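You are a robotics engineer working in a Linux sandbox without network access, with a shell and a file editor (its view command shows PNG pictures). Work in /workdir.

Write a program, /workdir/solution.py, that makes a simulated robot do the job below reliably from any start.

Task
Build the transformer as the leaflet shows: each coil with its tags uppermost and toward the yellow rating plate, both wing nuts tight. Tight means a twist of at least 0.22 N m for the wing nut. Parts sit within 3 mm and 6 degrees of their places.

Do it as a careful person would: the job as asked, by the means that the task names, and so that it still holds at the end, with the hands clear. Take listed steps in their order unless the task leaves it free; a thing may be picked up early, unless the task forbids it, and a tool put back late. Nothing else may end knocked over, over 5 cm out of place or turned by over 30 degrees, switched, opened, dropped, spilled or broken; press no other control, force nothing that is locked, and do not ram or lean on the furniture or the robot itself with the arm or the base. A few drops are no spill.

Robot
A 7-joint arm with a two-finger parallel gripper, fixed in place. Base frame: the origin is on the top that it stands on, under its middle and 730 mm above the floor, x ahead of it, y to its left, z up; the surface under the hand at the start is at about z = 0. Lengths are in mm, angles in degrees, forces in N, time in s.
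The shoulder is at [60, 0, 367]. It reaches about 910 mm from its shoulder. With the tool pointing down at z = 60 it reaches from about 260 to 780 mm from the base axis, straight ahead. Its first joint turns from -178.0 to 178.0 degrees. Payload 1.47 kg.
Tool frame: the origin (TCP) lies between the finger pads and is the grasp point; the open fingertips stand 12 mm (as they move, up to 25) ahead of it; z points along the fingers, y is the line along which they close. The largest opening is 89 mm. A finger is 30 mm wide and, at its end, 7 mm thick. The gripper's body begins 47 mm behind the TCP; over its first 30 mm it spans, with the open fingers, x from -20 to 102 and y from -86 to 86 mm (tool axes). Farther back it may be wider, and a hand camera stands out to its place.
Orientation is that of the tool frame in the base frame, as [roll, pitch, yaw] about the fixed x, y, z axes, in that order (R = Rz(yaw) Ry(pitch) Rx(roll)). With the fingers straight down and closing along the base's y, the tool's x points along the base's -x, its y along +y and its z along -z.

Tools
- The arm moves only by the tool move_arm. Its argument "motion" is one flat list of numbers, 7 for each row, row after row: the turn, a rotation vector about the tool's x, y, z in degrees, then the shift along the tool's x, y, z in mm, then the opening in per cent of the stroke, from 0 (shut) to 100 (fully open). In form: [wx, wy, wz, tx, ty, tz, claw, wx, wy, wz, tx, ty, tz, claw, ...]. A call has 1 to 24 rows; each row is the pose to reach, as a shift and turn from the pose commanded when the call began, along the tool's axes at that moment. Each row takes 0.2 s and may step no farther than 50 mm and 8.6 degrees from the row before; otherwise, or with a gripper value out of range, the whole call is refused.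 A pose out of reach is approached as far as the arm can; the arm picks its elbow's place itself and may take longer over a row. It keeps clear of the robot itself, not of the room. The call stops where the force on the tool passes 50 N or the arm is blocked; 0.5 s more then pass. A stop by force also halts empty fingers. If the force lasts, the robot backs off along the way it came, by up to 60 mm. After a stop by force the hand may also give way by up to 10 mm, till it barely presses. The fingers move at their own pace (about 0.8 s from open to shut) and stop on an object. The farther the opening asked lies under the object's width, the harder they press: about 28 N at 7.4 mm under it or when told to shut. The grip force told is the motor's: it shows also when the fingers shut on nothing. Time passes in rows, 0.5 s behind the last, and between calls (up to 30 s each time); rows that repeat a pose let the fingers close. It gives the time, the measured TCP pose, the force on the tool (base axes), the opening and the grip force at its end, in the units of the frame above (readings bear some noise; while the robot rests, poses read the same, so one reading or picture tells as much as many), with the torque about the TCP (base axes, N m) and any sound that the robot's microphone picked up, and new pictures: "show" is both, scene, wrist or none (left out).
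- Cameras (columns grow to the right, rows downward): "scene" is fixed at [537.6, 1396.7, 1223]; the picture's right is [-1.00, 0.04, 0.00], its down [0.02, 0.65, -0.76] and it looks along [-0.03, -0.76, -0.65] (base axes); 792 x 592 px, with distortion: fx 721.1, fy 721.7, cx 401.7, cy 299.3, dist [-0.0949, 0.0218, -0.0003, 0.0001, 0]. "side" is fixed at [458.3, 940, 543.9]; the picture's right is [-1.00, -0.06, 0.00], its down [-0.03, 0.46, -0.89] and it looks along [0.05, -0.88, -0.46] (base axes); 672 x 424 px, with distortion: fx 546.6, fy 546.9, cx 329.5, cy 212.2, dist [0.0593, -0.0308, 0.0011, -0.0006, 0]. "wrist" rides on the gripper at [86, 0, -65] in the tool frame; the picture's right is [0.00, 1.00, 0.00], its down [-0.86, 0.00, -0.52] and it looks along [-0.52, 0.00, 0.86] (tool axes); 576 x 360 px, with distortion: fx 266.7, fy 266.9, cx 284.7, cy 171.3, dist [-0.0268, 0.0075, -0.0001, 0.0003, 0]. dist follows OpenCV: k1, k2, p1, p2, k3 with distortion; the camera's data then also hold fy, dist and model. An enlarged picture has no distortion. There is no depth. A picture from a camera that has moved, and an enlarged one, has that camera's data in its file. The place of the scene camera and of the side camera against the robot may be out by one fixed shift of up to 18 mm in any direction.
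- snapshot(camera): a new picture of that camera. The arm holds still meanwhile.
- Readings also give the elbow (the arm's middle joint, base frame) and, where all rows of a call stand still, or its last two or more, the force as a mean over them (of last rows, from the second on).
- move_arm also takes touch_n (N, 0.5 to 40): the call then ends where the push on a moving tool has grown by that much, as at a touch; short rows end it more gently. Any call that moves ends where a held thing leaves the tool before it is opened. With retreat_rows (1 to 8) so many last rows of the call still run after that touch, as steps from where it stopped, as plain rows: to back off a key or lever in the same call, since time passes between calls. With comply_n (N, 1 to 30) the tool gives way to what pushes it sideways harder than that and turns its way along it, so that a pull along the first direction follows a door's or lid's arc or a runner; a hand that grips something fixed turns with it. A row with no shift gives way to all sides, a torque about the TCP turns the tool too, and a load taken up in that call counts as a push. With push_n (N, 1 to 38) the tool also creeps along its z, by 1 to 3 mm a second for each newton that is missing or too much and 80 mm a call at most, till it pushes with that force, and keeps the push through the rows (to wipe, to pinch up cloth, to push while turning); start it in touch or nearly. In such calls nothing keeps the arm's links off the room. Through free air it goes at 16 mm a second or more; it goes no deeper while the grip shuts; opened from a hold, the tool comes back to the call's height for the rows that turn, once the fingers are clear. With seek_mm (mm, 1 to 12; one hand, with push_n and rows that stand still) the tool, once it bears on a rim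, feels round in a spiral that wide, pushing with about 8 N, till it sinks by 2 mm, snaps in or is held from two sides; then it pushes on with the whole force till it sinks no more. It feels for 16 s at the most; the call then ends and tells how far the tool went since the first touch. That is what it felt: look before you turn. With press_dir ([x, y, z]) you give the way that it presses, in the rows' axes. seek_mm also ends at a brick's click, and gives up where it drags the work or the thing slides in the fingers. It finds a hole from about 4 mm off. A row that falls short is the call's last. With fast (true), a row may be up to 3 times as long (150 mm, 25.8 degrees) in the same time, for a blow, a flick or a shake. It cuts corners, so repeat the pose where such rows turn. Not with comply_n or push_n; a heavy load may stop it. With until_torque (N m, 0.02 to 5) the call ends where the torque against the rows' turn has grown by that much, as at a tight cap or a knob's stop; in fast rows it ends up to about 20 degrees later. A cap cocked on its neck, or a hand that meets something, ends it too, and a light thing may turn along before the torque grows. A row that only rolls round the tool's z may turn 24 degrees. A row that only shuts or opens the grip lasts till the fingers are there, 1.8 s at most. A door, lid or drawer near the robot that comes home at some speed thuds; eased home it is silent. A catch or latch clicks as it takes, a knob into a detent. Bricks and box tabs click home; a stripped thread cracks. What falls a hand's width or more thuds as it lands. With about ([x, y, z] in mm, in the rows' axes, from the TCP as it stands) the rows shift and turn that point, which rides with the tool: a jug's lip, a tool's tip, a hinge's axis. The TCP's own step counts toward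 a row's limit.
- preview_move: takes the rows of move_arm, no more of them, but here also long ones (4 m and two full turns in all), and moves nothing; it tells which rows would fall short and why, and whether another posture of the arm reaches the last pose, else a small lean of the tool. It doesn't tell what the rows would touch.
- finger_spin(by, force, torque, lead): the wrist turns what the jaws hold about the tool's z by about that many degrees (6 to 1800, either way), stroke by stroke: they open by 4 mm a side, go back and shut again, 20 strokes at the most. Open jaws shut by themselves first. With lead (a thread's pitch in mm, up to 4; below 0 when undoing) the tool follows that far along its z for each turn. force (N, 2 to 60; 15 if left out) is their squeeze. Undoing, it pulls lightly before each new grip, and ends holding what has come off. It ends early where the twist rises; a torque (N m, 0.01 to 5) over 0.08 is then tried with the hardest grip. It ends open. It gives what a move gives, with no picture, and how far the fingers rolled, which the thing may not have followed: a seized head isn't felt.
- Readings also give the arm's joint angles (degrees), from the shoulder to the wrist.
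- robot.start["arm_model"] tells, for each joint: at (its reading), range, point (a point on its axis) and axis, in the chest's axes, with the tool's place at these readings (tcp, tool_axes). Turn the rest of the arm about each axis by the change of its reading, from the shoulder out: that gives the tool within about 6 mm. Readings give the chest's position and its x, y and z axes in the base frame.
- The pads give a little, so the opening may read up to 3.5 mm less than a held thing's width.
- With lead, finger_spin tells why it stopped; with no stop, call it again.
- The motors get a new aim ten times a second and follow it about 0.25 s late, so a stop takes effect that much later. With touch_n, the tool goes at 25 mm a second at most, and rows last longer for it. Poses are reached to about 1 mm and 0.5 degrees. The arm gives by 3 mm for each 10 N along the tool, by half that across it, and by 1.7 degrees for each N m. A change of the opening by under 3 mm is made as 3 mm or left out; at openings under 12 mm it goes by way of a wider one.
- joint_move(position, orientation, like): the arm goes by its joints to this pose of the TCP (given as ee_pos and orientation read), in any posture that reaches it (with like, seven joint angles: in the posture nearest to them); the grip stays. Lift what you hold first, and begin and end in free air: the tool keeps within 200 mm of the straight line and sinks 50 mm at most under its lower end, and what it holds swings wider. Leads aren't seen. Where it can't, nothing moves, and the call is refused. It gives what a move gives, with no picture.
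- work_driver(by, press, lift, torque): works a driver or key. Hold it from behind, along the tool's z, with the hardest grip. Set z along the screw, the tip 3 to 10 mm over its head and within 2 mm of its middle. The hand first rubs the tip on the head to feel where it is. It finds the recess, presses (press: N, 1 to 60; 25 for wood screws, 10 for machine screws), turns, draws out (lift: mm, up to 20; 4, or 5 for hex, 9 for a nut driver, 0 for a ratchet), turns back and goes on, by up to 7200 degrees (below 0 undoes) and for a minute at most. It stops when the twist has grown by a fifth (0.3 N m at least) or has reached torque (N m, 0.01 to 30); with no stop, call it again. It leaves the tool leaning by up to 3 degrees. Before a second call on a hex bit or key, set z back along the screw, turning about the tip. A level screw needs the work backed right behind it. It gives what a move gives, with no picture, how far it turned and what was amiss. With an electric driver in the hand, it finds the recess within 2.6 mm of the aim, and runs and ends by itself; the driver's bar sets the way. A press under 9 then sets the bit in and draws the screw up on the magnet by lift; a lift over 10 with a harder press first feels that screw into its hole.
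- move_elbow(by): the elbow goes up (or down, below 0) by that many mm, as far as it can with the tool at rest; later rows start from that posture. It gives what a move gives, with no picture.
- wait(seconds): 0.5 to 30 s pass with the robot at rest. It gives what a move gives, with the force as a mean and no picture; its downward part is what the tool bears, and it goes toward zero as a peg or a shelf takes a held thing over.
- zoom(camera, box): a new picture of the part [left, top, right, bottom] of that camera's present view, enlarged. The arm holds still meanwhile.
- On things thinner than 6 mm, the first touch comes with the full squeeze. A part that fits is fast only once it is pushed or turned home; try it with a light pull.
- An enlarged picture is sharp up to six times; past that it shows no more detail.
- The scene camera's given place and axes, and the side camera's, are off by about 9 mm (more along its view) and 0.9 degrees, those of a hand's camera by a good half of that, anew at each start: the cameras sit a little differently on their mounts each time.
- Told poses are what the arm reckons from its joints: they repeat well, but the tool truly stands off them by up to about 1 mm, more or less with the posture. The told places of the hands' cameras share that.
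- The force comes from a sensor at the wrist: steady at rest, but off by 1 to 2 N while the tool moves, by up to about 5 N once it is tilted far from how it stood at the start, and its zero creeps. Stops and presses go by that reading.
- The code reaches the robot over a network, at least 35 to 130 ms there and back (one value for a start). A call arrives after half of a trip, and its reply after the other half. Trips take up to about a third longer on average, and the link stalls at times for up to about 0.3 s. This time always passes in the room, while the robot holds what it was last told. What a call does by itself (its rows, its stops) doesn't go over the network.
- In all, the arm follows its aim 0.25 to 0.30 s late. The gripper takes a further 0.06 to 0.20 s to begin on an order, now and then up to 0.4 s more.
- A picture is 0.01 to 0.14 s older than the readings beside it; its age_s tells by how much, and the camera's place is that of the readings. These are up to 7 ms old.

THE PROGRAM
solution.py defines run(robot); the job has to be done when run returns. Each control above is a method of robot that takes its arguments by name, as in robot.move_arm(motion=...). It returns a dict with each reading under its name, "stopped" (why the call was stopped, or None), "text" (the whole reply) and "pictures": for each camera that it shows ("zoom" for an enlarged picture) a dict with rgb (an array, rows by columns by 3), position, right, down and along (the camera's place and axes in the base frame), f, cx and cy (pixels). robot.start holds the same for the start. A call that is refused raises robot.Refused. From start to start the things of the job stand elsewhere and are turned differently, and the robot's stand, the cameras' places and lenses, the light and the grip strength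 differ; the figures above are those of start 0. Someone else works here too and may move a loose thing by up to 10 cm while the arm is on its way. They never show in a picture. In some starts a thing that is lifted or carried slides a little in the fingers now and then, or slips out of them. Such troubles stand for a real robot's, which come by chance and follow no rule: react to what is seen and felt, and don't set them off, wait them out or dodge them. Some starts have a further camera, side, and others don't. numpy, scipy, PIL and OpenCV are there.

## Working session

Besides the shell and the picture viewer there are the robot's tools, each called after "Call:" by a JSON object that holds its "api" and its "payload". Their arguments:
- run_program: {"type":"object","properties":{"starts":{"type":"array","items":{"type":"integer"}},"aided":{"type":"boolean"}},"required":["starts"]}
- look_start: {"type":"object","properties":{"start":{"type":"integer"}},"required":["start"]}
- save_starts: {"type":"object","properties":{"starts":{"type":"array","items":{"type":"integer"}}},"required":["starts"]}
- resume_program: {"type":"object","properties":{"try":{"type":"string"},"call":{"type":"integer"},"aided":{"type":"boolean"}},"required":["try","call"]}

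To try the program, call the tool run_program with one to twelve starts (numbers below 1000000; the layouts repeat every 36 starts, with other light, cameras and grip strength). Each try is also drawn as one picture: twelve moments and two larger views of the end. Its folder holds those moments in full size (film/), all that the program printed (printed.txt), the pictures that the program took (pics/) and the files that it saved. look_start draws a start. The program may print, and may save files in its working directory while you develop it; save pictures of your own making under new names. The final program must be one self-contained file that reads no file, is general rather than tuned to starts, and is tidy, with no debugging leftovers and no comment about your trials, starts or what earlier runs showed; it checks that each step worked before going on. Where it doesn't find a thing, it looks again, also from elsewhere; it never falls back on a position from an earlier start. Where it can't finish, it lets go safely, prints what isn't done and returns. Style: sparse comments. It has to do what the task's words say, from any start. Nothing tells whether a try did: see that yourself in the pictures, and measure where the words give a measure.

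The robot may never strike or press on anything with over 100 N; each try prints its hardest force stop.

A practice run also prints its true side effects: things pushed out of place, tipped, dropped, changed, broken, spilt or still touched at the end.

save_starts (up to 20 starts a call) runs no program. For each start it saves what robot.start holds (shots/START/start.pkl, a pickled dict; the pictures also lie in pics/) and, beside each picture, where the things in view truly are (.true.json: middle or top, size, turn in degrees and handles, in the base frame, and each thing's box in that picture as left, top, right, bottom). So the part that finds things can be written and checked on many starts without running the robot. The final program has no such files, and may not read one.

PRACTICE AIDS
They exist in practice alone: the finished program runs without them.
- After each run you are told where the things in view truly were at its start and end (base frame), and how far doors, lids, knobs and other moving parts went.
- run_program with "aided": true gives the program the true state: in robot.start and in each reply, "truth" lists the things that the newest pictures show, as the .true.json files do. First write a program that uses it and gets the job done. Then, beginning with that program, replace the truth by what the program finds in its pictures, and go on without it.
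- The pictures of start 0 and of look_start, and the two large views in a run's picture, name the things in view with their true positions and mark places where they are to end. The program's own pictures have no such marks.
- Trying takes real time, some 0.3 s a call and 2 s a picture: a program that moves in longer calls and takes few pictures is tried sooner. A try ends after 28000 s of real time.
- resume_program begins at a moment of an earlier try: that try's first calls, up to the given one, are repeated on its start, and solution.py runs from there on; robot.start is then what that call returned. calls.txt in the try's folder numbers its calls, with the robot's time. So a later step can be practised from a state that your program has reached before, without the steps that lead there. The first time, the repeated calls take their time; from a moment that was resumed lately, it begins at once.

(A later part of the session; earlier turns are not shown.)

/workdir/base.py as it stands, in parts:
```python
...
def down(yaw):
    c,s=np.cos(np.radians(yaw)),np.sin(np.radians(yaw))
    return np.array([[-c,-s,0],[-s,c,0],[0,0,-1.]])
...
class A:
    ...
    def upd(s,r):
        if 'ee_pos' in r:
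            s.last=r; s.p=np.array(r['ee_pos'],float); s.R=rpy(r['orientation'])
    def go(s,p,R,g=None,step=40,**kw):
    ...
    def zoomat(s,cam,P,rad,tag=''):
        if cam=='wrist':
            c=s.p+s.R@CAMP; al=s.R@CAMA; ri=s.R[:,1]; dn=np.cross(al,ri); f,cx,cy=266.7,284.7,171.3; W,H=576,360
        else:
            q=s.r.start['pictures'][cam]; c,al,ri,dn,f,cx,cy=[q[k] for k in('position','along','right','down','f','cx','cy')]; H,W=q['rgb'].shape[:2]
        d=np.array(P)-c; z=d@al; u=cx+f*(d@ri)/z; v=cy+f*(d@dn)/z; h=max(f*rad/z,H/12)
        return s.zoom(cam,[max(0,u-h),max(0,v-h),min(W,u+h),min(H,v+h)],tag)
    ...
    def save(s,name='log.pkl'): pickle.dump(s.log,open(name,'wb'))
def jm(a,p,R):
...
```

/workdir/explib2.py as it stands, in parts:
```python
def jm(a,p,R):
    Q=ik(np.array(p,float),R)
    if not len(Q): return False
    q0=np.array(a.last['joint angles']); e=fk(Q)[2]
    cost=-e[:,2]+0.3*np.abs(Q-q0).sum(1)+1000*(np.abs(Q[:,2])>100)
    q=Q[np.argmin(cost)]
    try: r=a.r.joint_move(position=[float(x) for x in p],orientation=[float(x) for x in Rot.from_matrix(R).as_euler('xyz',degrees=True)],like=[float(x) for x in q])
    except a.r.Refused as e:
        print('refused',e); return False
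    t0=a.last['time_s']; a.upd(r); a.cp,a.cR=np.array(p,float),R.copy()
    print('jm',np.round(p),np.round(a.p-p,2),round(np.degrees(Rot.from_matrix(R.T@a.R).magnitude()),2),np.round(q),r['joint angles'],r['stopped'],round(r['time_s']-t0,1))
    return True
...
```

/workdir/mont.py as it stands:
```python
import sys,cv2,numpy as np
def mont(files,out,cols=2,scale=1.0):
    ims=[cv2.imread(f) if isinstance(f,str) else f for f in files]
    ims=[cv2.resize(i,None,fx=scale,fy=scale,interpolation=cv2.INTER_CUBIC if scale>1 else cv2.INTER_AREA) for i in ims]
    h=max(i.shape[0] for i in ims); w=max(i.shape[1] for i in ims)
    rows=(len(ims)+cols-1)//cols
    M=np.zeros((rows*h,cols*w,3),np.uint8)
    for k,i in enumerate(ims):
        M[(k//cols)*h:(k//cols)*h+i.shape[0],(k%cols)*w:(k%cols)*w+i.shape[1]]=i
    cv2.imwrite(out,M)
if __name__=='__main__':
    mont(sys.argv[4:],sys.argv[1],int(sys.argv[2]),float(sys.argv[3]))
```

```bash
mkdir -p /workdir/src; cd /workdir; cat > src/a_geom.py <<'E'
"""Builds the transformer: collars, coils, yoke, strap and wing nuts.

Lengths are in mm, angles in degrees, poses are 4 x 4 matrices in the base frame.
Things are found by fitting their edge models to pictures of the wrist camera.
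"""
import itertools

import cv2
import numpy as np
from scipy.spatial import ConvexHull
from scipy.spatial.transform import Rotation

X, Y, Z = np.eye(3)


# ---------------------------------------------------------------- geometry

def rot(axis, degrees):
    """Rotation matrices about the x, y or z axis (0, 1, 2)."""
    a = np.radians(np.asarray(degrees, float))
    i, j = (axis + 1) % 3, (axis + 2) % 3
    R = np.zeros(a.shape + (3, 3))
    R[..., axis, axis] = 1
    R[..., i, i] = R[..., j, j] = np.cos(a)
    R[..., j, i] = np.sin(a)
    R[..., i, j] = -np.sin(a)
    return R


def pose(R=np.eye(3), p=(0, 0, 0)):
    T = np.eye(4)
    T[:3, :3], T[:3, 3] = R, p
    return T


def shift(x=0, y=0, z=0):
    return pose(p=(x, y, z))


def turn(axis, degrees):
    return pose(rot(axis, degrees))


def inverse(T):
    return pose(T[:3, :3].T, -T[:3, :3].T @ T[:3, 3])


def apply(T, points):
    return np.asarray(points, float) @ T[:3, :3].T + T[:3, 3]


def unit(v):
    v = np.asarray(v, float)
    return v / np.maximum(np.linalg.norm(v, axis=-1, keepdims=True), 1e-9)


def wrap(degrees):
    return (degrees + 180) % 360 - 180


def heading(v):
    return np.degrees(np.arctan2(v[1], v[0]))


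def angle(a, b):
    return np.degrees(np.arccos(np.clip(unit(a) @ unit(b), -1, 1)))


def rotvec(R):
    return Rotation.from_matrix(R).as_rotvec(degrees=True)


def from_rotvec(v):
    return Rotation.from_rotvec(v, degrees=True).as_matrix()


def gap(A, B):
    """Distance and angle between two poses."""
    return np.linalg.norm(A[:3, 3] - B[:3, 3]), np.linalg.norm(rotvec(A[:3, :3].T @ B[:3, :3]))


def between(A, B, t):
    R = A[:3, :3] @ from_rotvec(t * rotvec(A[:3, :3].T @ B[:3, :3]))
    return pose(R, (1 - t) * A[:3, 3] + t * B[:3, 3])


def corners(lo, hi):
    return np.array(list(itertools.product(*zip(lo, hi))), float)
E
cat > vis0.py <<'E'
exec(open('/workdir/src/a_geom.py').read())
class Shape:
    def __init__(self, step):
        self.step=step; self.hulls=[]; self.points=np.zeros((0,3)); self.tangents=np.zeros((0,3)); self.tubes=[]; self.ids=[]
    def solid(self, points):
        eq=np.unique(np.round(ConvexHull(points).equations,4),axis=0)
        self.hulls.append(np.resize(eq,(16,4)))
    def line(self,a,b):
        a,b=np.array(a,float),np.array(b,float); L=np.linalg.norm(b-a); n=int(L/self.step+0.513)
        t=(np.arange(n)[:,None]+0.5)/max(n,1)
        self.points=np.r_[self.points,a+t*(b-a)]; self.tangents=np.r_[self.tangents,np.tile((b-a)/L,(n,1))]
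    def loop(self,P):
        for a,b in zip(P,np.roll(P,-1,0)): self.line(a,b)
    def rect(self,x0,x1,y0,y1,z): self.loop([(x0,y0,z),(x1,y0,z),(x1,y1,z),(x0,y1,z)])
    def prism(self,P,d):
        P=np.array(P,float); self.solid(np.r_[P,P+d]); self.loop(P); self.loop(P+d)
        for p in P: self.line(p,p+d)
    def box(self,x0,x1,y0,y1,z0,z1): self.prism([(x0,y0,z0),(x1,y0,z0),(x1,y1,z0),(x0,y1,z0)],Z*(z1-z0))
    def block(self,x0,x1,y0,y1,z0,z1): self.solid(corners((x0,y0,z0),(x1,y1,z1)))
    def circle(self,c,r,n=12):
        a=np.arange(n)*2*np.pi/n; u=np.c_[np.cos(a),np.sin(a),0*a]
        self.points=np.r_[self.points,c+r*u]; self.tangents=np.r_[self.tangents,np.cross(Z,u)]
    def tube(self,x,y,r,z0,z1,n=10):
        a=np.arange(12)*np.pi/6; P=np.c_[x+r*np.cos(a),y+r*np.sin(a),0*a]
        self.solid(np.r_[P+Z*z0,P+Z*z1]); self.tubes.append((x,y,r,np.linspace(z0,z1,n+2)[1:-1]))
    def edges(self,eye):
        P,T=[self.points],[self.tangents]
        for x,y,r,zs in self.tubes:
            side=unit(np.cross(Z,eye-(x,y,0)))*r
            for s in (side,-side):
                P.append(np.outer(zs,Z)+(x,y,0)+s); T.append(np.tile(Z,(len(zs),1)))
        return np.concatenate(P),np.concatenate(T)
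    def hides(self,eye,P,inset=0.2):
        if not self.hulls: return np.zeros(len(P),bool)
        H=np.array(self.hulls); a=np.einsum('kfi,ni->nkf',H[...,:3],P)+H[...,3]+inset; b=H[...,:3]@eye+H[...,3]+inset
        d=a-b; t=a/np.where(np.abs(d)<1e-9,1e-9,d)
        t0=np.where(d>=0,t,0).max(2); t1=np.where(d<0,t,1).min(2)
        return (np.maximum(t0,0)<np.minimum(t1,1)).any(1)
class Pic:
    def __init__(s,c):
        s.rgb=c['rgb']; s.f=c['f']; s.c=np.array([c['cx'],c['cy']])
        U,_,V=np.linalg.svd(np.c_[c['right'],c['down'],c['along']]); s.told=pose(U@V,c['position']); s.T=s.told
        L=np.log(cv2.GaussianBlur(s.rgb.astype(np.float32),(0,0),0.9)+20)
        s.gx=cv2.Sobel(L,-1,1,0)/8; s.gy=cv2.Sobel(L,-1,0,1)/8
    def project(s,P):
        C=apply(inverse(s.T),P); return s.c+s.f*C[...,:2]/C[...,2:],C[...,2]
    def response(s,uv,n):
        m=uv.astype(np.float32); gx=cv2.remap(s.gx,m,None,cv2.INTER_LINEAR); gy=cv2.remap(s.gy,m,None,cv2.INTER_LINEAR)
        nx,ny=n[:,None,None,0],n[:,None,None,1]
        return np.linalg.norm(gx*nx+gy*ny,axis=2)-0.7*np.linalg.norm(gx*ny-gy*nx,axis=2)
def visible(shape,T,pic,others=()):
    eye=apply(inverse(T),pic.T[:3,3]); P,D=shape.edges(eye)
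    uv,z=pic.project(apply(T,P)); h,w=pic.rgb.shape[:2]
    ok=(z>10)&(uv>3).all(1)&(uv<(w-4,h-4)).all(1)&~shape.hides(eye,P)
    for sh,To in others: ok&=~sh.hides(apply(inverse(To),pic.T[:3,3]),apply(inverse(To)@T,P),-0.7)
    t=pic.project(apply(T,P+0.1*D))[0]-uv; ok&=np.linalg.norm(t,axis=1)*z/pic.f>0.02
    t=unit(t); return ok,P,uv,np.c_[-t[:,1],t[:,0]],z
def measure(shape,T,pic,reach,others=()):
    ok,P,uv,n,z=visible(shape,T,pic,others); idx=np.where(ok)[0]; uv,n,z=uv[ok],n[ok],z[ok]
    if not len(idx): return idx,uv,n,np.zeros(0)
    sc=pic.f/np.median(z); m=int(max(3,reach*sc)); s=np.arange(-m,m+1.)
    r=pic.response(uv[:,None]+s[None,:,None]*n[:,None],n)
    a,b,c=r[:,:-2],r[:,1:-1],r[:,2:]; pk=(b>a)&(b>=c)&(b>0.008)
    pos=s[1:-1]+np.where(pk,0.5*(a-c)/np.minimum(a-2*b+c,-1e-9),0)
    w=np.where(pk,b/(np.abs(b)+0.05),0)*np.exp(-0.5*(pos/(0.5*m))**2)
    k=w.argmax(1); i=np.arange(len(k))
    return idx,uv+pos[i,k][:,None]*n,n,w[i,k]
def overlay(shape,T,pic,im=None,others=(),col=(0,255,255),k=1):
    if im is None: im=cv2.resize(pic.rgb[...,::-1],None,fx=k,fy=k,interpolation=cv2.INTER_CUBIC)
    ok,P,uv,n,z=visible(shape,T,pic,others)
    for u in uv[ok]: cv2.circle(im,tuple(int(x) for x in np.round(((u+0.5)*k-0.5)*8)),8,col,-1,cv2.LINE_AA,3)
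    return im
E
cat > shapes0.py <<'E'
from vis0 import *
def core(d):
    s=Shape(4); g=d.get
    s.box(-d['bx'],d['bx'],-d['by'],d['by'],0,d['bz'])
    s.rect(-d['px'],d['px'],d['py0'],d['py1'],d['bz']+0.4)
    for sg in (-1,1):
        y=sorted([sg*d['leg'],sg*d['cy']]); s.box(-d['cx'],d['cx'],y[0],y[1],d['bz'],d['cz'])
        x=sg*d['sx']; l=d['leg']; c=d['ch']
        s.box(x-l,x+l,-l,l,d['bz'],d['lz']-c); s.rect(x-l+c,x+l-c,-l+c,l-c,d['lz'])
        s.tube(x,0,d['sr'],d['lz'],d['sz']-1.5); s.circle((x,0,d['sz']),d['tr'])
    s.block(-36,36,-12.5,12.5,0,d['cz']-1)
    return s
CORE=dict(bx=80,by=55,bz=6,px=35,py0=-51,py1=-23,leg=12.5,cy=16.5,cx=60,cz=32,sx=36,ch=1.5,lz=101,sr=3,sz=141,tr=2.2)
def collar(d):
    s=Shape(2.5); a,h,b=d['a'],d['h'],d['b']
    s.box(-a,a,-a,a,0,h); s.rect(-b,b,-b,b,h); return s
COLLAR=dict(a=24,h=6,b=14.3)
def coil(d):
    s=Shape(2.5); a,h,b=d['a'],d['h'],d['b']
    s.box(-a,a,-a,a,h-d['t'],h); s.box(-a,a,-a,a,0,d['t']); s.rect(-b,b,-b,b,h); s.box(-d['w'],d['w'],-d['w'],d['w'],h/2-d['bh'],h/2+d['bh'])
    s.block(-23,23,-23,23,1,h-1)
    for sg in(-1,1):
        x=sg*d['tx']; s.box(x-d['kw'],x+d['kw'],-d['ky'],-a,h-d['kz1'],h-d['kz0']); s.box(x-d['tw'],x+d['tw'],-d['ty'],-d['ky'],h-d['tz']-0.8,h-d['tz'])
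    return s
GREEN=dict(a=25,h=24,b=13.1,t=1.5,w=24,bh=5,tx=19,kw=4,ky=29,kz0=0.5,kz1=4.5,tw=2.75,ty=36,tz=2)
YELLOW=dict(GREEN,h=30,bh=6.5)
def yoke(d):
    s=Shape(2.5); s.box(-d['x'],d['x'],-d['y'],d['y'],0,d['h'])
    for sg in(-1,1): s.circle((sg*d['sx'],0,d['h']),d['r'])
    return s
YOKE=dict(x=48.5,y=12.5,h=24,sx=36,r=3.4)
def strap(d):
    s=Shape(2.5); x,y,h=d['x'],d['y'],d['h']; s.block(-x,x,-y,y,0,h)
    for sg in(-1,1):
        s.circle((sg*d['sx'],0,h),d['r'])
        for z in(0,h): s.line((-x+4,sg*y,z),(x-4,sg*y,z)); s.line((sg*x,-y+4,z),(sg*x,y-4,z))
    return s
STRAP=dict(x=56,y=15,h=5,sx=36,r=3.4)
def nut(d):
    s=Shape(1.0); s.tube(0,0,d['r'],0,d['h']); s.circle((0,0,0),d['r'],32); s.circle((0,0,d['h']),d['r'],32); s.circle((0,0,d['h']),d['hr'],16)
    for sg in(-1,1):
        s.prism([(sg*x,-d['t'],z) for x,z in [(5.5,d['z0']),(d['x1'],d['z1']),(d['x2'],d['z2']),(d['x3'],d['z3']),(d['x4'],d['z4']),(5.5,d['z5'])]],Y*2*d['t'])
    return s
NUT=dict(r=7.5,h=10.5,hr=3.3,t=1.8,z0=1.5,x1=15.5,z1=9,x2=19,z2=16,x3=18.5,z3=20,x4=12.5,z4=21,z5=10.5)
E
cat > meas.py <<'E'
from shapes0 import *
import pickle
from mont import mont
from scipy.optimize import least_squares
np.set_printoptions(precision=2,suppress=True,linewidth=160)
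def P6(x): return pose(from_rotvec(x[:3]),x[3:6])
def bundle(objs,delta,reaches,free=True,pv=(0.1,0.35),fixdelta=False):
    # objs: dict(fn,d,T,pics,free)
    pics=[p for o in objs for p in o['pics']]; grp={}
    for p in pics: p.g=grp.setdefault(tuple(np.round(p.told[:3,3])),len(grp))
    ev=np.zeros((len(grp),6))
    for reach in reaches:
        for p in pics: p.T=p.told@P6(ev[p.g])@P6(delta)
        M=[[measure(o['fn'](o['d']),o['T'],p,reach) for p in o['pics']] for o in objs]
        keys=[[k for k in o.get('free',[])] if free and reach<2.1 else [] for o in objs]
        def unpack(x):
            dl=x[:6]; e=x[6:6+ev.size].reshape(-1,6); i=6+ev.size; out=[]
            for o,ks in zip(objs,keys):
                T=o['T']@P6(x[i:i+6]); i+=6; d=dict(o['d']); d.update(zip(ks,x[i:i+len(ks)])); i+=len(ks); out.append((T,d))
            return dl,e,out
        cache={}
        def res(x):
            dl,e,out=unpack(x); r=[]
            for p in pics: p.T=p.told@P6(e[p.g])@P6(dl)
            for o,(T,d),m in zip(objs,out,M):
                key=(id(o),tuple(d.values()))
                if key not in cache: cache[key]=o['fn'](d)
                sh=cache[key]
                for p,(idx,q,n,w) in zip(o['pics'],m):
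                    P=sh.edges(apply(inverse(T),p.T[:3,3]))[0][idx]; uv,z=p.project(apply(T,P))
                    r.append(((uv-q)*n).sum(1)*z/p.f*np.sqrt(w)/(0.25*reach))
                r.append([(d[k]-o['d0'][k])/3 for k in d])
                if o.get('flat') is not None: r.append([T[0,2]*2000,T[1,2]*2000,(T[2,3]-o['flat'])*3])
            r+=[(e[:,:3]/pv[0]).ravel(),(e[:,3:]/pv[1]).ravel(),(dl-delta)*1000 if fixdelta else dl/[1,1,1,8,8,8]]
            return np.concatenate(r)
        for o in objs: o.setdefault('d0',dict(o['d']))
        x=np.concatenate([delta,ev.ravel()]+[np.r_[np.zeros(6),[o['d'][k] for k in ks]] for o,ks in zip(objs,keys)])
        r=res(x); J=np.array([(res(x+np.eye(len(x))[i]*1e-3)-r)/1e-3 for i in range(len(x))]).T
        nm=np.zeros(len(r),bool); i=0
        for o,m in zip(objs,M):
            for mm in m: nm[i:i+len(mm[0])]=True; i+=len(mm[0])
            i+=len(o['d'])+(3 if o.get('flat') is not None else 0)
        dx=np.zeros(len(x))
        for it in range(6):
            w=np.where(nm,1/(1+(r+J@dx)**2),1); dx=-np.linalg.solve(J.T@(J*w[:,None])+1e-6*np.eye(len(x)),J.T@(w*r))
        delta,ev,out=unpack(x+dx)
        for o,(T,d) in zip(objs,out): o['T'],o['d']=T,d
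    for p in pics: p.T=p.told@P6(ev[p.g])@P6(delta)
    return delta,ev
def show(o): print(o['fn'].__name__,o['T'][:3,3],Rotation.from_matrix(o['T'][:3,:3]).as_euler('xyz',degrees=True),{k:round(float(v),2) for k,v in o['d'].items()})
if __name__=='__main__':
    L=pickle.load(open('runs/005_start0/log.pkl','rb'))
    o=dict(fn=core,d=dict(CORE),T=shift(445,50,0)@turn(2,-135),pics=[Pic(L[i]['pic']) for i in range(14,24)],free=list(CORE),flat=0)
    o['free'].remove('bx');o['free'].remove('by')
    delta,ev=bundle([o],np.zeros(6),[8,6,4,3,2,2,2,1.5,1,1,0.7,0.7]); print(delta); print(ev); show(o)
    mont([overlay(core(o['d']),o['T'],p,k=1.5) for p in [o['pics'][i] for i in (1,4,5,7)]],'v/a.png',2)
E
time python3 meas.py
```

```text
[-0.06 -0.14  0.11  2.08 -2.49  1.38]
[[-0.07  0.    0.05  0.02 -0.93 -0.88]
 [-0.01  0.05  0.1  -0.09  0.36  0.19]
 [-0.05  0.1   0.02 -0.23 -0.15  0.51]
 [-0.02 -0.03 -0.06 -0.03  0.17  0.51]
 [ 0.04 -0.03 -0.09 -0.11  0.25  0.19]
 [ 0.11 -0.1  -0.02  0.45  0.3  -0.52]]
core [445.76  50.11  -0.83] [  -0.05    0.02 -135.02] {'bx': 80.0, 'by': 55.0, 'bz': 8.93, 'px': 36.61, 'py0': -52.21, 'py1': -23.81, 'leg': 12.59, 'cy': 16.34, 'cx': 62.04, 'cz': 34.96, 'sx': 36.31, 'ch': 1.22, 'lz': 103.96, 'sr': 2.97, 'sz': 143.29, 'tr': 1.97}
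real	0m6.663s
user	0m7.387s
sys	0m0.327s
```

View /workdir/v/a.png

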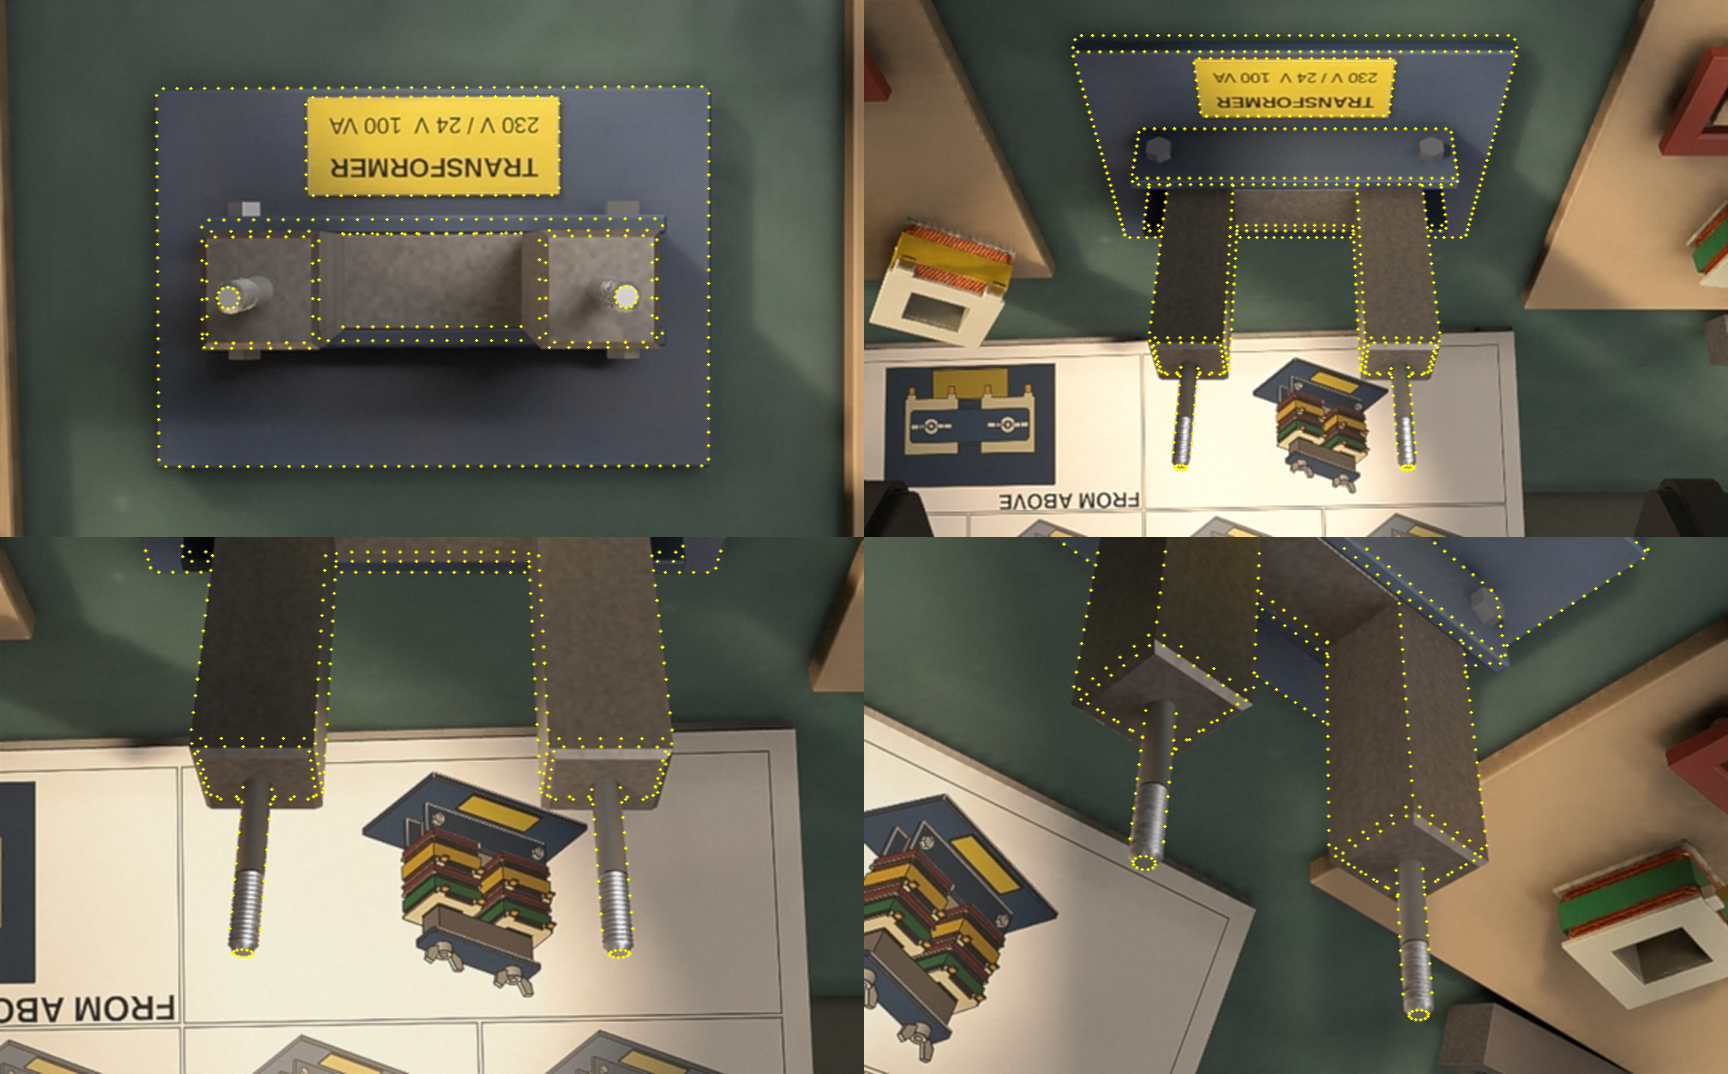

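```bash
cd /workdir; cat > meas2.py <<'E'
from meas import *
L=pickle.load(open('runs/005_start0/log.pkl','rb'))
d=dict(CORE,bz=8,px=36,py0=-52,py1=-24,cx=61.5,cz=34,lz=104,ch=1.2,tr=2)
o=dict(fn=core,d=d,T=shift(445,50,0)@turn(2,-135),pics=[Pic(L[i]['pic']) for i in range(14,24)],free=[k for k in CORE if k not in('sx','sz')],flat=0)
delta,ev=bundle([o],np.array([0,0,0,2,-2.5,1.4]),[3,2,2,2,1.5,1,1,0.7,0.7]); print(delta); print(ev); show(o)
ims=[overlay(core(o['d']),o['T'],p,k=1.5) for p in [o['pics'][i] for i in (5,7)]]
L=pickle.load(open('runs/006_start0/log.pkl','rb'))
def pics(tag): return [Pic(l['pic']) for l in L if l['tag']==tag]
objs=[dict(fn=coil,d=GREEN,T=shift(617,178,9)@turn(2,-144)@shift(0,5.5),pics=pics('green'),free=[k for k in GREEN if k not in 'h'],flat=9),
dict(fn=collar,d=COLLAR,T=shift(590,251,16)@turn(2,-135),pics=pics('collar'),free=['a','b'],flat=16),
dict(fn=strap,d=STRAP,T=shift(222,-205,17)@turn(2,-43),pics=pics('strap'),free=['x','y','r','h'],flat=17),
dict(fn=nut,d=NUT,T=shift(193,-265,0)@turn(2,-160),pics=pics('nutup'),free=list(NUT),flat=0),
dict(fn=yoke,d=YOKE,T=shift(735,151,16)@turn(2,48)@turn(0,21)@shift(z=-12),pics=pics('yoke'),free=['r','x','y','h'])]
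for ob in objs:
    dl,ev=bundle([ob],delta,[3,3,2.2,2,1.5,1,1,0.7,0.7,0.5,0.5],fixdelta=True); show(ob); print(np.abs(ev).max(0))
mont(ims,'v/a.png',2)
mont([overlay(ob['fn'](ob['d']),ob['T'],ob['pics'][i],k=1.5)[:,130:730] for ob,ii in zip(objs,[(2,3),(1,),(1,),(1,2,3,4),(1,)]) for i in ii],'v/b.png',3)
E
time python3 meas2.py
```

```text
[-0.04 -0.07  0.01  2.08 -3.22  4.55]
[[-0.07 -0.01  0.01 -0.02 -0.42 -0.59]
 [-0.03  0.07  0.09 -0.21 -0.08  0.09]
 [ 0.01  0.07  0.06 -0.09  0.06  0.51]
 [-0.04 -0.05 -0.07  0.19 -0.03  0.27]
 [ 0.02 -0.03 -0.08 -0.02  0.    0.24]
 [ 0.11 -0.05 -0.02  0.14  0.47 -0.51]]
core [445.8   50.62  -0.48] [  -0.04    0.01 -134.87] {'bx': 79.38, 'by': 54.64, 'bz': 7.74, 'px': 36.34, 'py0': -51.87, 'py1': -23.66, 'leg': 12.5, 'cy': 16.33, 'cx': 61.53, 'cz': 33.91, 'sx': 36.0, 'ch': 1.5, 'lz': 104.84, 'sr': 2.94, 'sz': 141.0, 'tr': 1.99}
coil [620.39 173.97   8.74] [  -0.      0.   -144.07] {'a': 24.94, 'h': 24.0, 'b': 12.99, 't': 2.17, 'w': 24.26, 'bh': 5.42, 'tx': 19.05, 'kw': 3.99, 'ky': 29.09, 'kz0': 0.33, 'kz1': 4.83, 'tw': 2.83, 'ty': 36.09, 'tz': 1.9}
[0.13 0.07 0.06 0.61 0.6  0.4 ]
collar [590.4  251.83  16.11] [  -0.01   -0.   -134.87] {'a': 23.79, 'h': 6.0, 'b': 14.23}
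[0.03 0.05 0.02 0.25 0.22 0.12]
strap [ 222.04 -205.23   17.04] [  0.02  -0.01 -43.36] {'x': 55.75, 'y': 14.93, 'h': 4.54, 'sx': 36.0, 'r': 3.37}
[0.21 0.09 0.04 0.17 0.02 0.2 ]
nut [ 192.96 -264.43    0.22] [   0.02    0.01 -159.54] {'r': 7.5, 'h': 9.21, 'hr': 3.31, 't': 1.71, 'z0': 1.84, 'x1': 16.87, 'z1': 8.7, 'x2': 18.77, 'z2': 18.33, 'x3': 18.71, 'z3': 18.45, 'x4': 12.09, 'z4': 20.4, 'z5': 9.55}
[0.11 0.13 0.13 0.28 0.14 0.27]
yoke [731.98 155.1    4.4 ] [22.1  -0.03 47.79] {'x': 48.41, 'y': 12.4, 'h': 24.03, 'sx': 36.0, 'r': 3.48}
[0.09 0.1  0.06 0.26 0.29 0.13]
real	0m8.712s
user	0m11.314s
sys	0m0.458s
```

View /workdir/v/b.png

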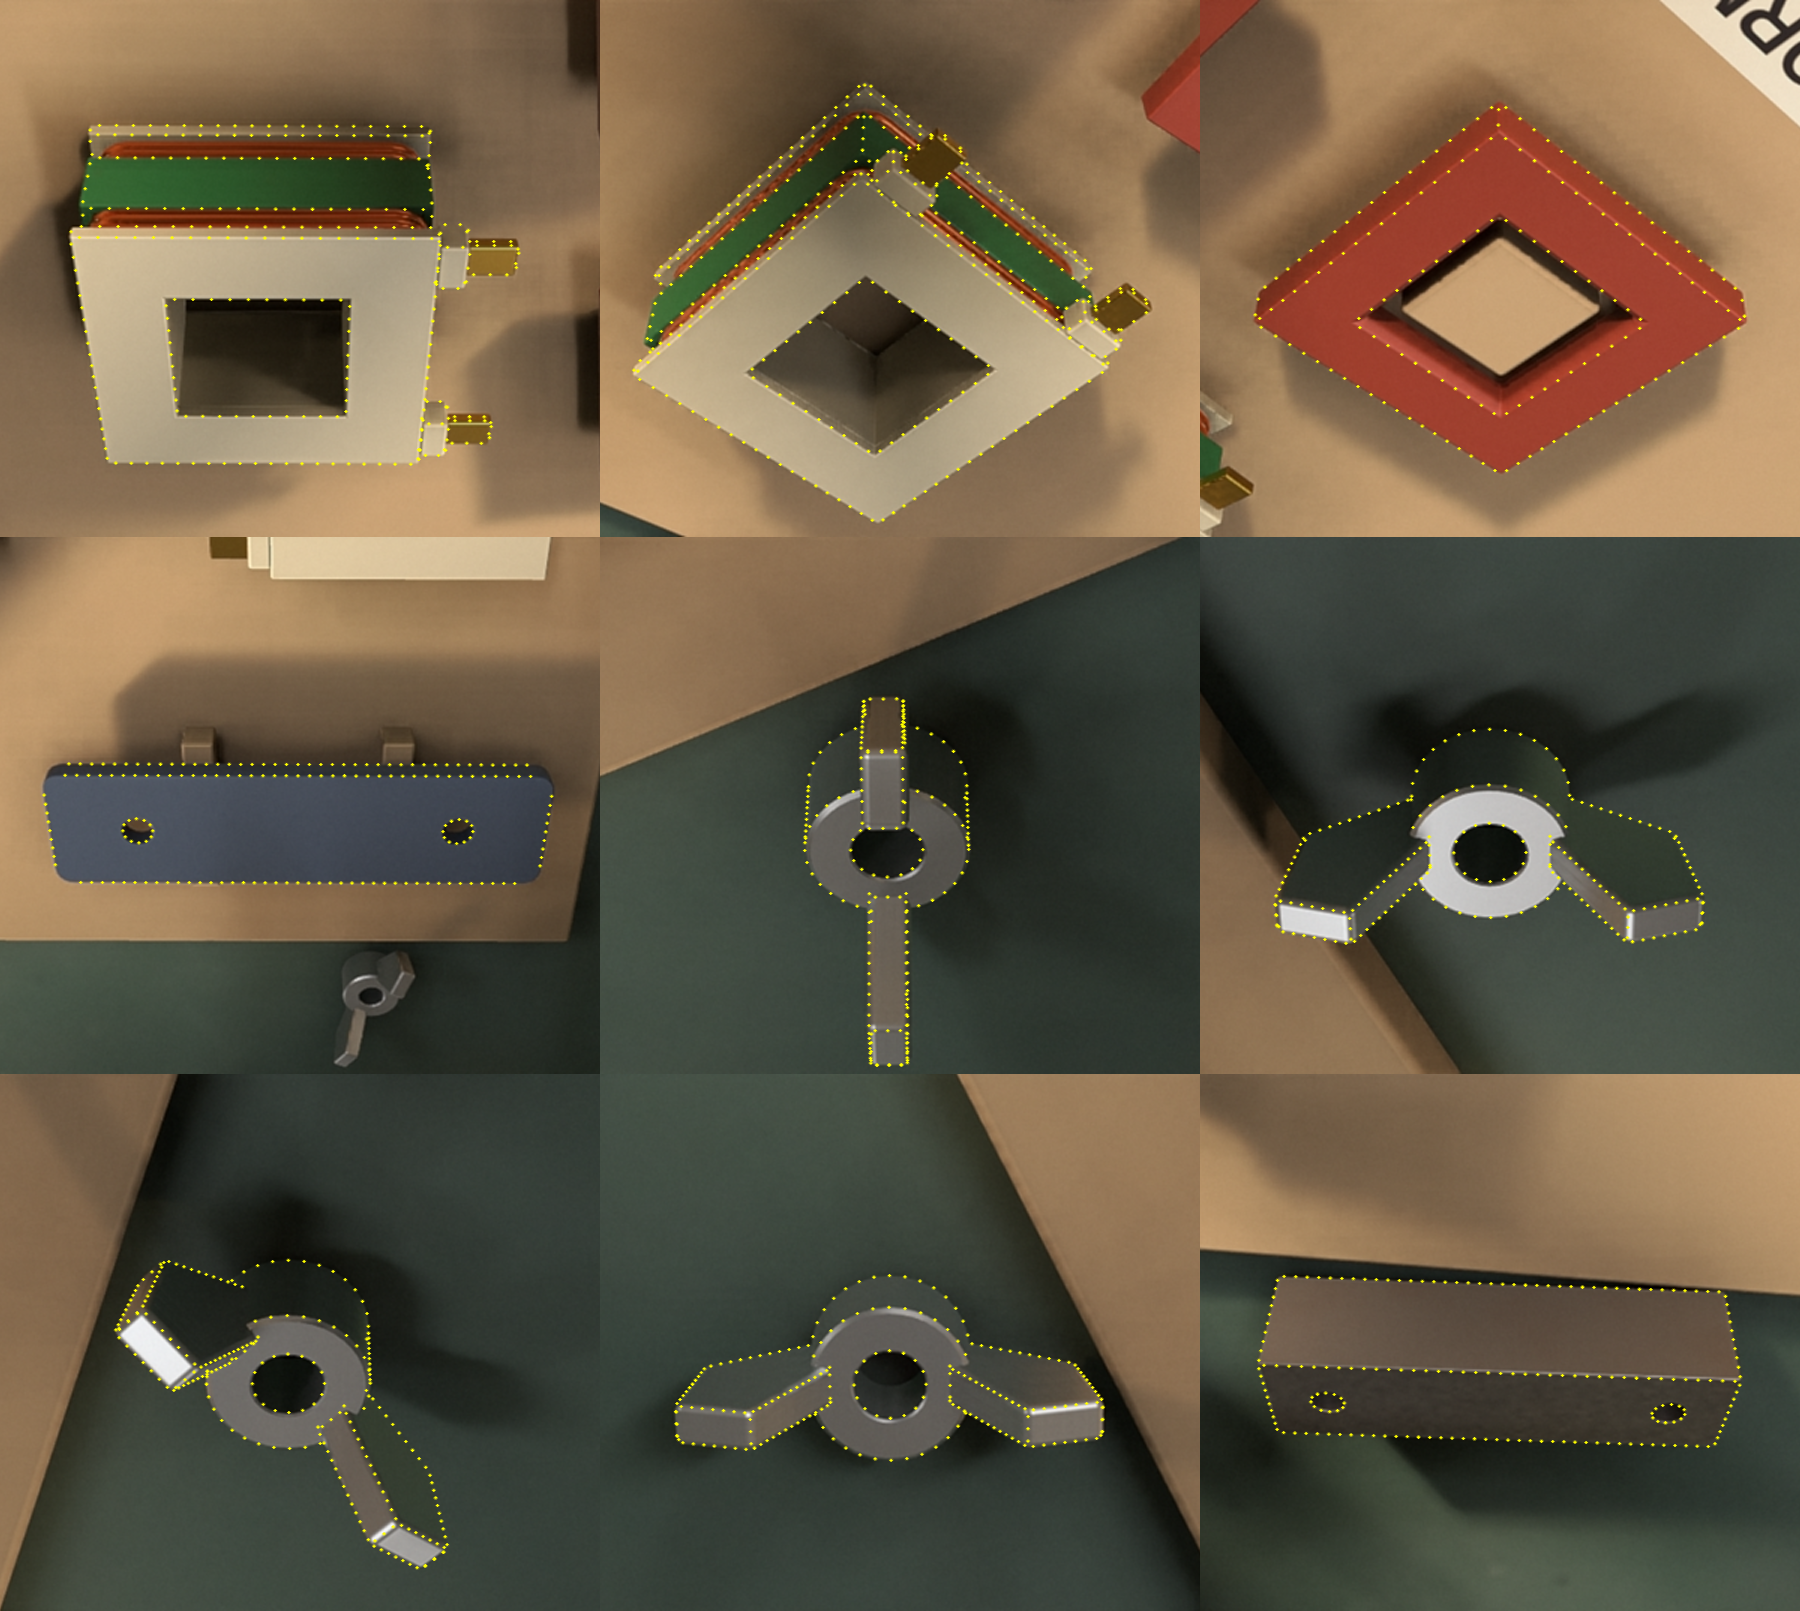

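```bash
cd /workdir
cp base.py solution.py; cat >> solution.py <<'E'
def rows(a,L,**kw):
    r=a.r.move_arm(motion=[float(x) for x in np.ravel(L)],**kw); a.upd(r); a.cp,a.cR=a.p.copy(),a.R.copy()
    print('rows',kw,r['ee_pos'],r['orientation'],'F',r['force'],'M',r['moment'],r['width'],r['grasp_force'],r['stopped'],r['time_s'],r['joint angles'][6],[l for l in r['text'].split('\n') if not l.startswith(('time_s','ee_pos','orientation','force:','moment','width','grasp_force','joint angles','elbow','chest','joints allow'))]); return r
def settle(a,p,R):
    for i in range(3):
        d=a.R.T@(np.array(p)-a.p); w=Rot.from_matrix(a.R.T@R).as_rotvec(degrees=True)
        rows(a,[[*w,*d,a.g]]); print('   left',np.round(a.p-p,2),np.round(Rot.from_matrix(a.R.T@R).as_rotvec(degrees=True),2))
def run(robot):
    t=time.time()
    a=A(robot)
    a.go([430,0,350],down(0))
    jm(a,[193,-264.5,250],down(-159.6))
    a.go([193,-264.5,60],down(-159.6),g=25)
    settle(a,[193,-264.5,50],down(-159.6))
    a.zoomat('wrist',[193,-264.5,10],35,'pre')
    rows(a,[[0,0,0,0,0,2*i,25] for i in range(1,8)],touch_n=4)
    rows(a,[[0,0,0,0,0,0,0]]); a.g=0
    a.zoomat('wrist',[193,-264.5,10],30,'held')
    a.go(a.p+[0,0,220],a.R)
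    jm(a,[420,24.8,250],down(135))
    a.go([420,24.8,190],down(135))
    settle(a,[420,24.8,181],down(135))
    a.zoomat('wrist',[420,24.8,143],25,'hover')
    a.zoomat('side',[420,24.8,143],25,'hover')
    print('real',time.time()-t)
    rows(a,[[0,0,0,0,0,0.5*i,0] for i in range(1,20)],touch_n=3)
    a.zoomat('wrist',[420,24.8,143],25,'touch')
    rows(a,[[0,0,0,0,0,0,0]]*8,push_n=5)
    rows(a,[[0,0,15*i,0,0,0,0] for i in range(1,13)],push_n=5,until_torque=0.15)
    a.zoomat('side',[420,24.8,143],25,'turned')
    rows(a,[[0,0,0,0,0,-0.5*i,0] for i in range(1,8)],touch_n=4)
    a.zoomat('side',[420,24.8,143],25,'pulled')
    print('real',time.time()-t)
    a.save()
E
```

```text
(no output)
```

Call:
{"api": "run_program", "payload": {"starts": [0], "aided": true}}

```text
start 0: the program ran to its end; ended at 30 s after 25 calls; force stops 0; side effects: tr nut is still touched; picture: runs/007_start0/film.png
truly, at the start (base frame, mm): fibre collar middle [534.0, 195.0, 19.0], turned -135.0 degrees; fibre collar middle [590.0, 251.0, 19.0], turned -135.0 degrees; yellow coil middle [685.0, 393.0, 19.0], turned -172.0 degrees; green coil middle [617.0, 178.0, 21.0], turned -144.0 degrees; fibre collar middle [277.0, -23.0, 19.0], turned -133.0 degrees; fibre collar middle [222.0, -81.0, 19.0], turned -133.0 degrees; yellow coil middle [377.0, -113.0, 24.0], turned -167.0 degrees; green coil middle [295.0, -150.0, 21.0], turned -133.0 degrees; laminated yoke middle [735.0, 151.0, 16.0], turned 48.0 degrees; clamp strap middle [222.0, -205.0, 20.0], turned -43.0 degrees; wing nut middle [787.0, 295.0, 8.0], turned 141.0 degrees; wing nut middle [193.0, -265.0, 11.0], turned -160.0 degrees; transformer core middle [445.0, 50.0, 70.0], turned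 -135.0 degrees; transformer leaflet middle [565.0, -187.0, 133.0], turned -132.0 degrees; yoke board middle [252.0, -116.0, 10.0], turned -133.0 degrees; coil board middle [626.0, 223.0, 10.0], turned -135.0 degrees
truly, at the end (base frame, mm): fibre collar middle [534.0, 195.0, 19.0], turned -135.0 degrees; fibre collar middle [590.0, 251.0, 19.0], turned -135.0 degrees; yellow coil middle [685.0, 393.0, 19.0], turned -172.0 degrees; green coil middle [617.0, 178.0, 21.0], turned -144.0 degrees; fibre collar middle [277.0, -23.0, 19.0], turned -133.0 degrees; fibre collar middle [222.0, -81.0, 19.0], turned -133.0 degrees; yellow coil middle [377.0, -113.0, 24.0], turned -167.0 degrees; green coil middle [295.0, -150.0, 21.0], turned -133.0 degrees; laminated yoke middle [735.0, 151.0, 16.0], turned 48.0 degrees; clamp strap middle [222.0, -205.0, 20.0], turned -43.0 degrees; wing nut middle [787.0, 295.0, 8.0], turned 141.0 degrees; wing nut middle [420.0, 24.0, 150.0], turned 9.0 degrees; transformer core middle [445.0, 49.0, 70.0], turned -135.0 degrees; transformer leaflet middle [565.0, -187.0, 133.0], turned -132.0 degrees; yoke board middle [252.0, -116.0, 10.0], turned -133.0 degrees; coil board middle [626.0, 223.0, 10.0], turned -135.0 degrees
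  0. -0.]
rows {} [193.2, -264.1, 50.0] [180.0, 0.0, 20.4] F [0.0, 0.2, 0.1] M [-0.02, -0.01, 0.0] 22.0 0.1 None 7.5 -111.4 []
   left [0.2 0.4 0. ] [ 0.  0. -0.]
rows {} [193.0, -265.1, 50.1] [180.0, 0.0, 20.4] F [0.0, 0.1, 0.1] M [-0.01, 0.01, 0.0] 22.0 0.1 None 8.3 -111.5 []
   left [ 0.  -0.6  0.1] [ 0.  0. -0.]
rows {'touch_n': 4} [192.9, -265.3, 36.0] [179.9, 0.0, 20.4] F [0.0, 0.1, 0.1] M [-0.03, -0.01, 0.0] 22.0 0.0 None 10.5 -115.0 []
rows {} [192.9, -265.3, 36.0] [179.9, 0.0, 20.4] F [-0.2, 0.2, 0.2] M [-0.04, -0.03, 0.0] 4.0 26.0 None 11.7 -115.1 ['mean force: [-0.05, 0.13, 0.35]']
go [ 192.9 -265.3  256. ] err [-0.9  0.8 -0.8] 0.14 None [-30.7, -34.9, -32.3, 156.3, -21.8, 56.1, -66.1] 4.0 13.8
jm [420.  25. 250.] [ 0.4 -0.2 -0.3] 0.22 [ 12. -15.  -8. 146.  -3.  49.  51.] [9.8, -14.9, -5.9, 146.0, -1.8, 48.7, 50.2] None 3.1
go [420.   24.8 190. ] err [-0.5  0.2  0.2] 0.22 None [9.8, -7.1, -6.0, 150.1, -0.9, 36.8, 49.6] 4.0 18.0
rows {} [420.5, 24.8, 180.4] [179.8, -0.2, -44.9] F [0.0, 0.2, -0.1] M [-0.04, -0.01, -0.01] 4.0 25.6 None 18.8 50.2 []
   left [ 0.5  0.  -0.6] [ 0.2 -0.2  0.1]
rows {} [419.4, 24.6, 181.2] [-179.8, 0.1, -45.0] F [0.1, 0.0, -0.1] M [0.01, 0.01, 0.0] 4.0 26.3 None 19.6 49.3 []
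   left [-0.6 -0.2  0.2] [-0.2  0.1 -0. ]
rows {} [420.7, 24.9, 181.3] [179.8, -0.3, -44.9] F [0.0, 0.2, 0.0] M [-0.02, -0.01, -0.01] 4.0 26.1 None 20.5 50.2 []
   left [0.7 0.1 0.3] [ 0.2 -0.3  0.1]
real 31.596824169158936
rows {'touch_n': 3} [419.6, 24.6, 175.2] [179.8, -0.2, -45.0] F [-0.8, -0.1, -0.4] M [-0.04, 0.03, -0.01] 4.0 26.4 stopped in row 11: the force on the tool changed by as much as was asked; the commanded pose now lies on the row's line, as far along as the tool got 23.4 50.1 ["stopped in row 11: the force on the tool changed by as much as was asked; the commanded pose now lies on the row's line, as far along as the tool got"]
rows {'push_n': 5} [419.7, 24.6, 175.2] [179.7, -0.1, -45.0] F [-4.3, -0.3, 3.8] M [-0.02, 0.06, -0.02] 4.0 26.2 None 25.7 50.0 ['mean force: [-4.71, -0.31, 4.84]']
rows {'push_n': 5, 'until_torque': 0.15} [420.4, 24.5, 174.9] [-180.0, -0.1, -171.1] F [-3.1, 0.1, 5.3] M [-0.02, 0.08, 0.04] 4.0 25.4 None 28.1 174.9 ['out of reach, approached as far as the arm can: row 9 (row 9: joint 7 at its end (1 is at the shoulder); short by 0.0 mm and 9.0 degrees)']
rows {'touch_n': 4} [420.4, 24.5, 174.9] [-179.9, -0.1, -171.2] F [0.7, -2.4, -2.1] M [-0.04, -0.02, 0.03] 4.0 26.0 None 30.3 175.2 []
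real 51.18117570877075
```

```bash
cd /workdir; R=runs/007_start0; cat $R/calls.txt | tr '\n' ';'; head -8 $R/printed.txt | cut -c1-200; python3 - <<'E'
import pickle,cv2
from mont import mont
L=pickle.load(open('runs/007_start0/log.pkl','rb'))
im=lambda i:L[i]['pic']['rgb'][...,::-1].copy()
mont([im(i)[:358,60:580] for i in range(7)],'v/a.png',4,0.8)
E
```

```text
1 1.2 s move_arm;2 4.2 s joint_move;3 5.8 s move_arm;4 6.7 s move_arm;5 7.5 s move_arm;6 8.3 s move_arm;7 8.4 s zoom;8 10.5 s move_arm;9 11.7 s move_arm;10 11.8 s zoom;11 13.8 s move_arm;12 16.9 s joint_move;13 18.0 s move_arm;14 18.8 s move_arm;15 19.6 s move_arm;16 20.5 s move_arm;17 20.6 s zoom;18 20.7 s zoom;19 23.4 s move_arm;20 23.5 s zoom;21 25.7 s move_arm;22 28.1 s move_arm;23 28.2 s zoom;24 30.3 s move_arm;25 30.4 s zoom;go [430.   0. 350.] err [-0.9  0.7  0. ] 0.2 None [71.1, -43.1, -56.1, 131.2, -35.4, 78.6, -148.5] 88.8 1.2
jm [ 193. -264.  250.] [-0.4  0.1 -0.3] 0.36 [-35. -33. -28. 157. -18.  54. -69.] [-35.1, -32.7, -28.5, 156.9, -18.3, 53.9, -68.7] None 3.0
go [ 193.  -264.5   60. ] err [-0.1 -0.4  0.1] 0.14 None [-39.5, 13.8, -15.6, 161.1, 33.2, 6.8, -108.0] 22.0 5.8
rows {} [193.3, -264.1, 50.1] [180.0, 0.0, 20.4] F [-0.1, 0.2, 0.2] M [-0.03, -0.01, -0.01] 22.0 0.0 None 6.7 -111.4 []
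   left [0.3 0.4 0.1] [ 0.  0. -0.]
rows {} [193.2, -264.1, 50.0] [180.0, 0.0, 20.4] F [0.0, 0.2, 0.1] M [-0.02, -0.01, 0.0] 22.0 0.1 None 7.5 -111.4 []
   left [0.2 0.4 0. ] [ 0.  0. -0.]
rows {} [193.0, -265.1, 50.1] [180.0, 0.0, 20.4] F [0.0, 0.1, 0.1] M [-0.01, 0.01, 0.0] 22.0 0.1 None 8.3 -111.5 []
```

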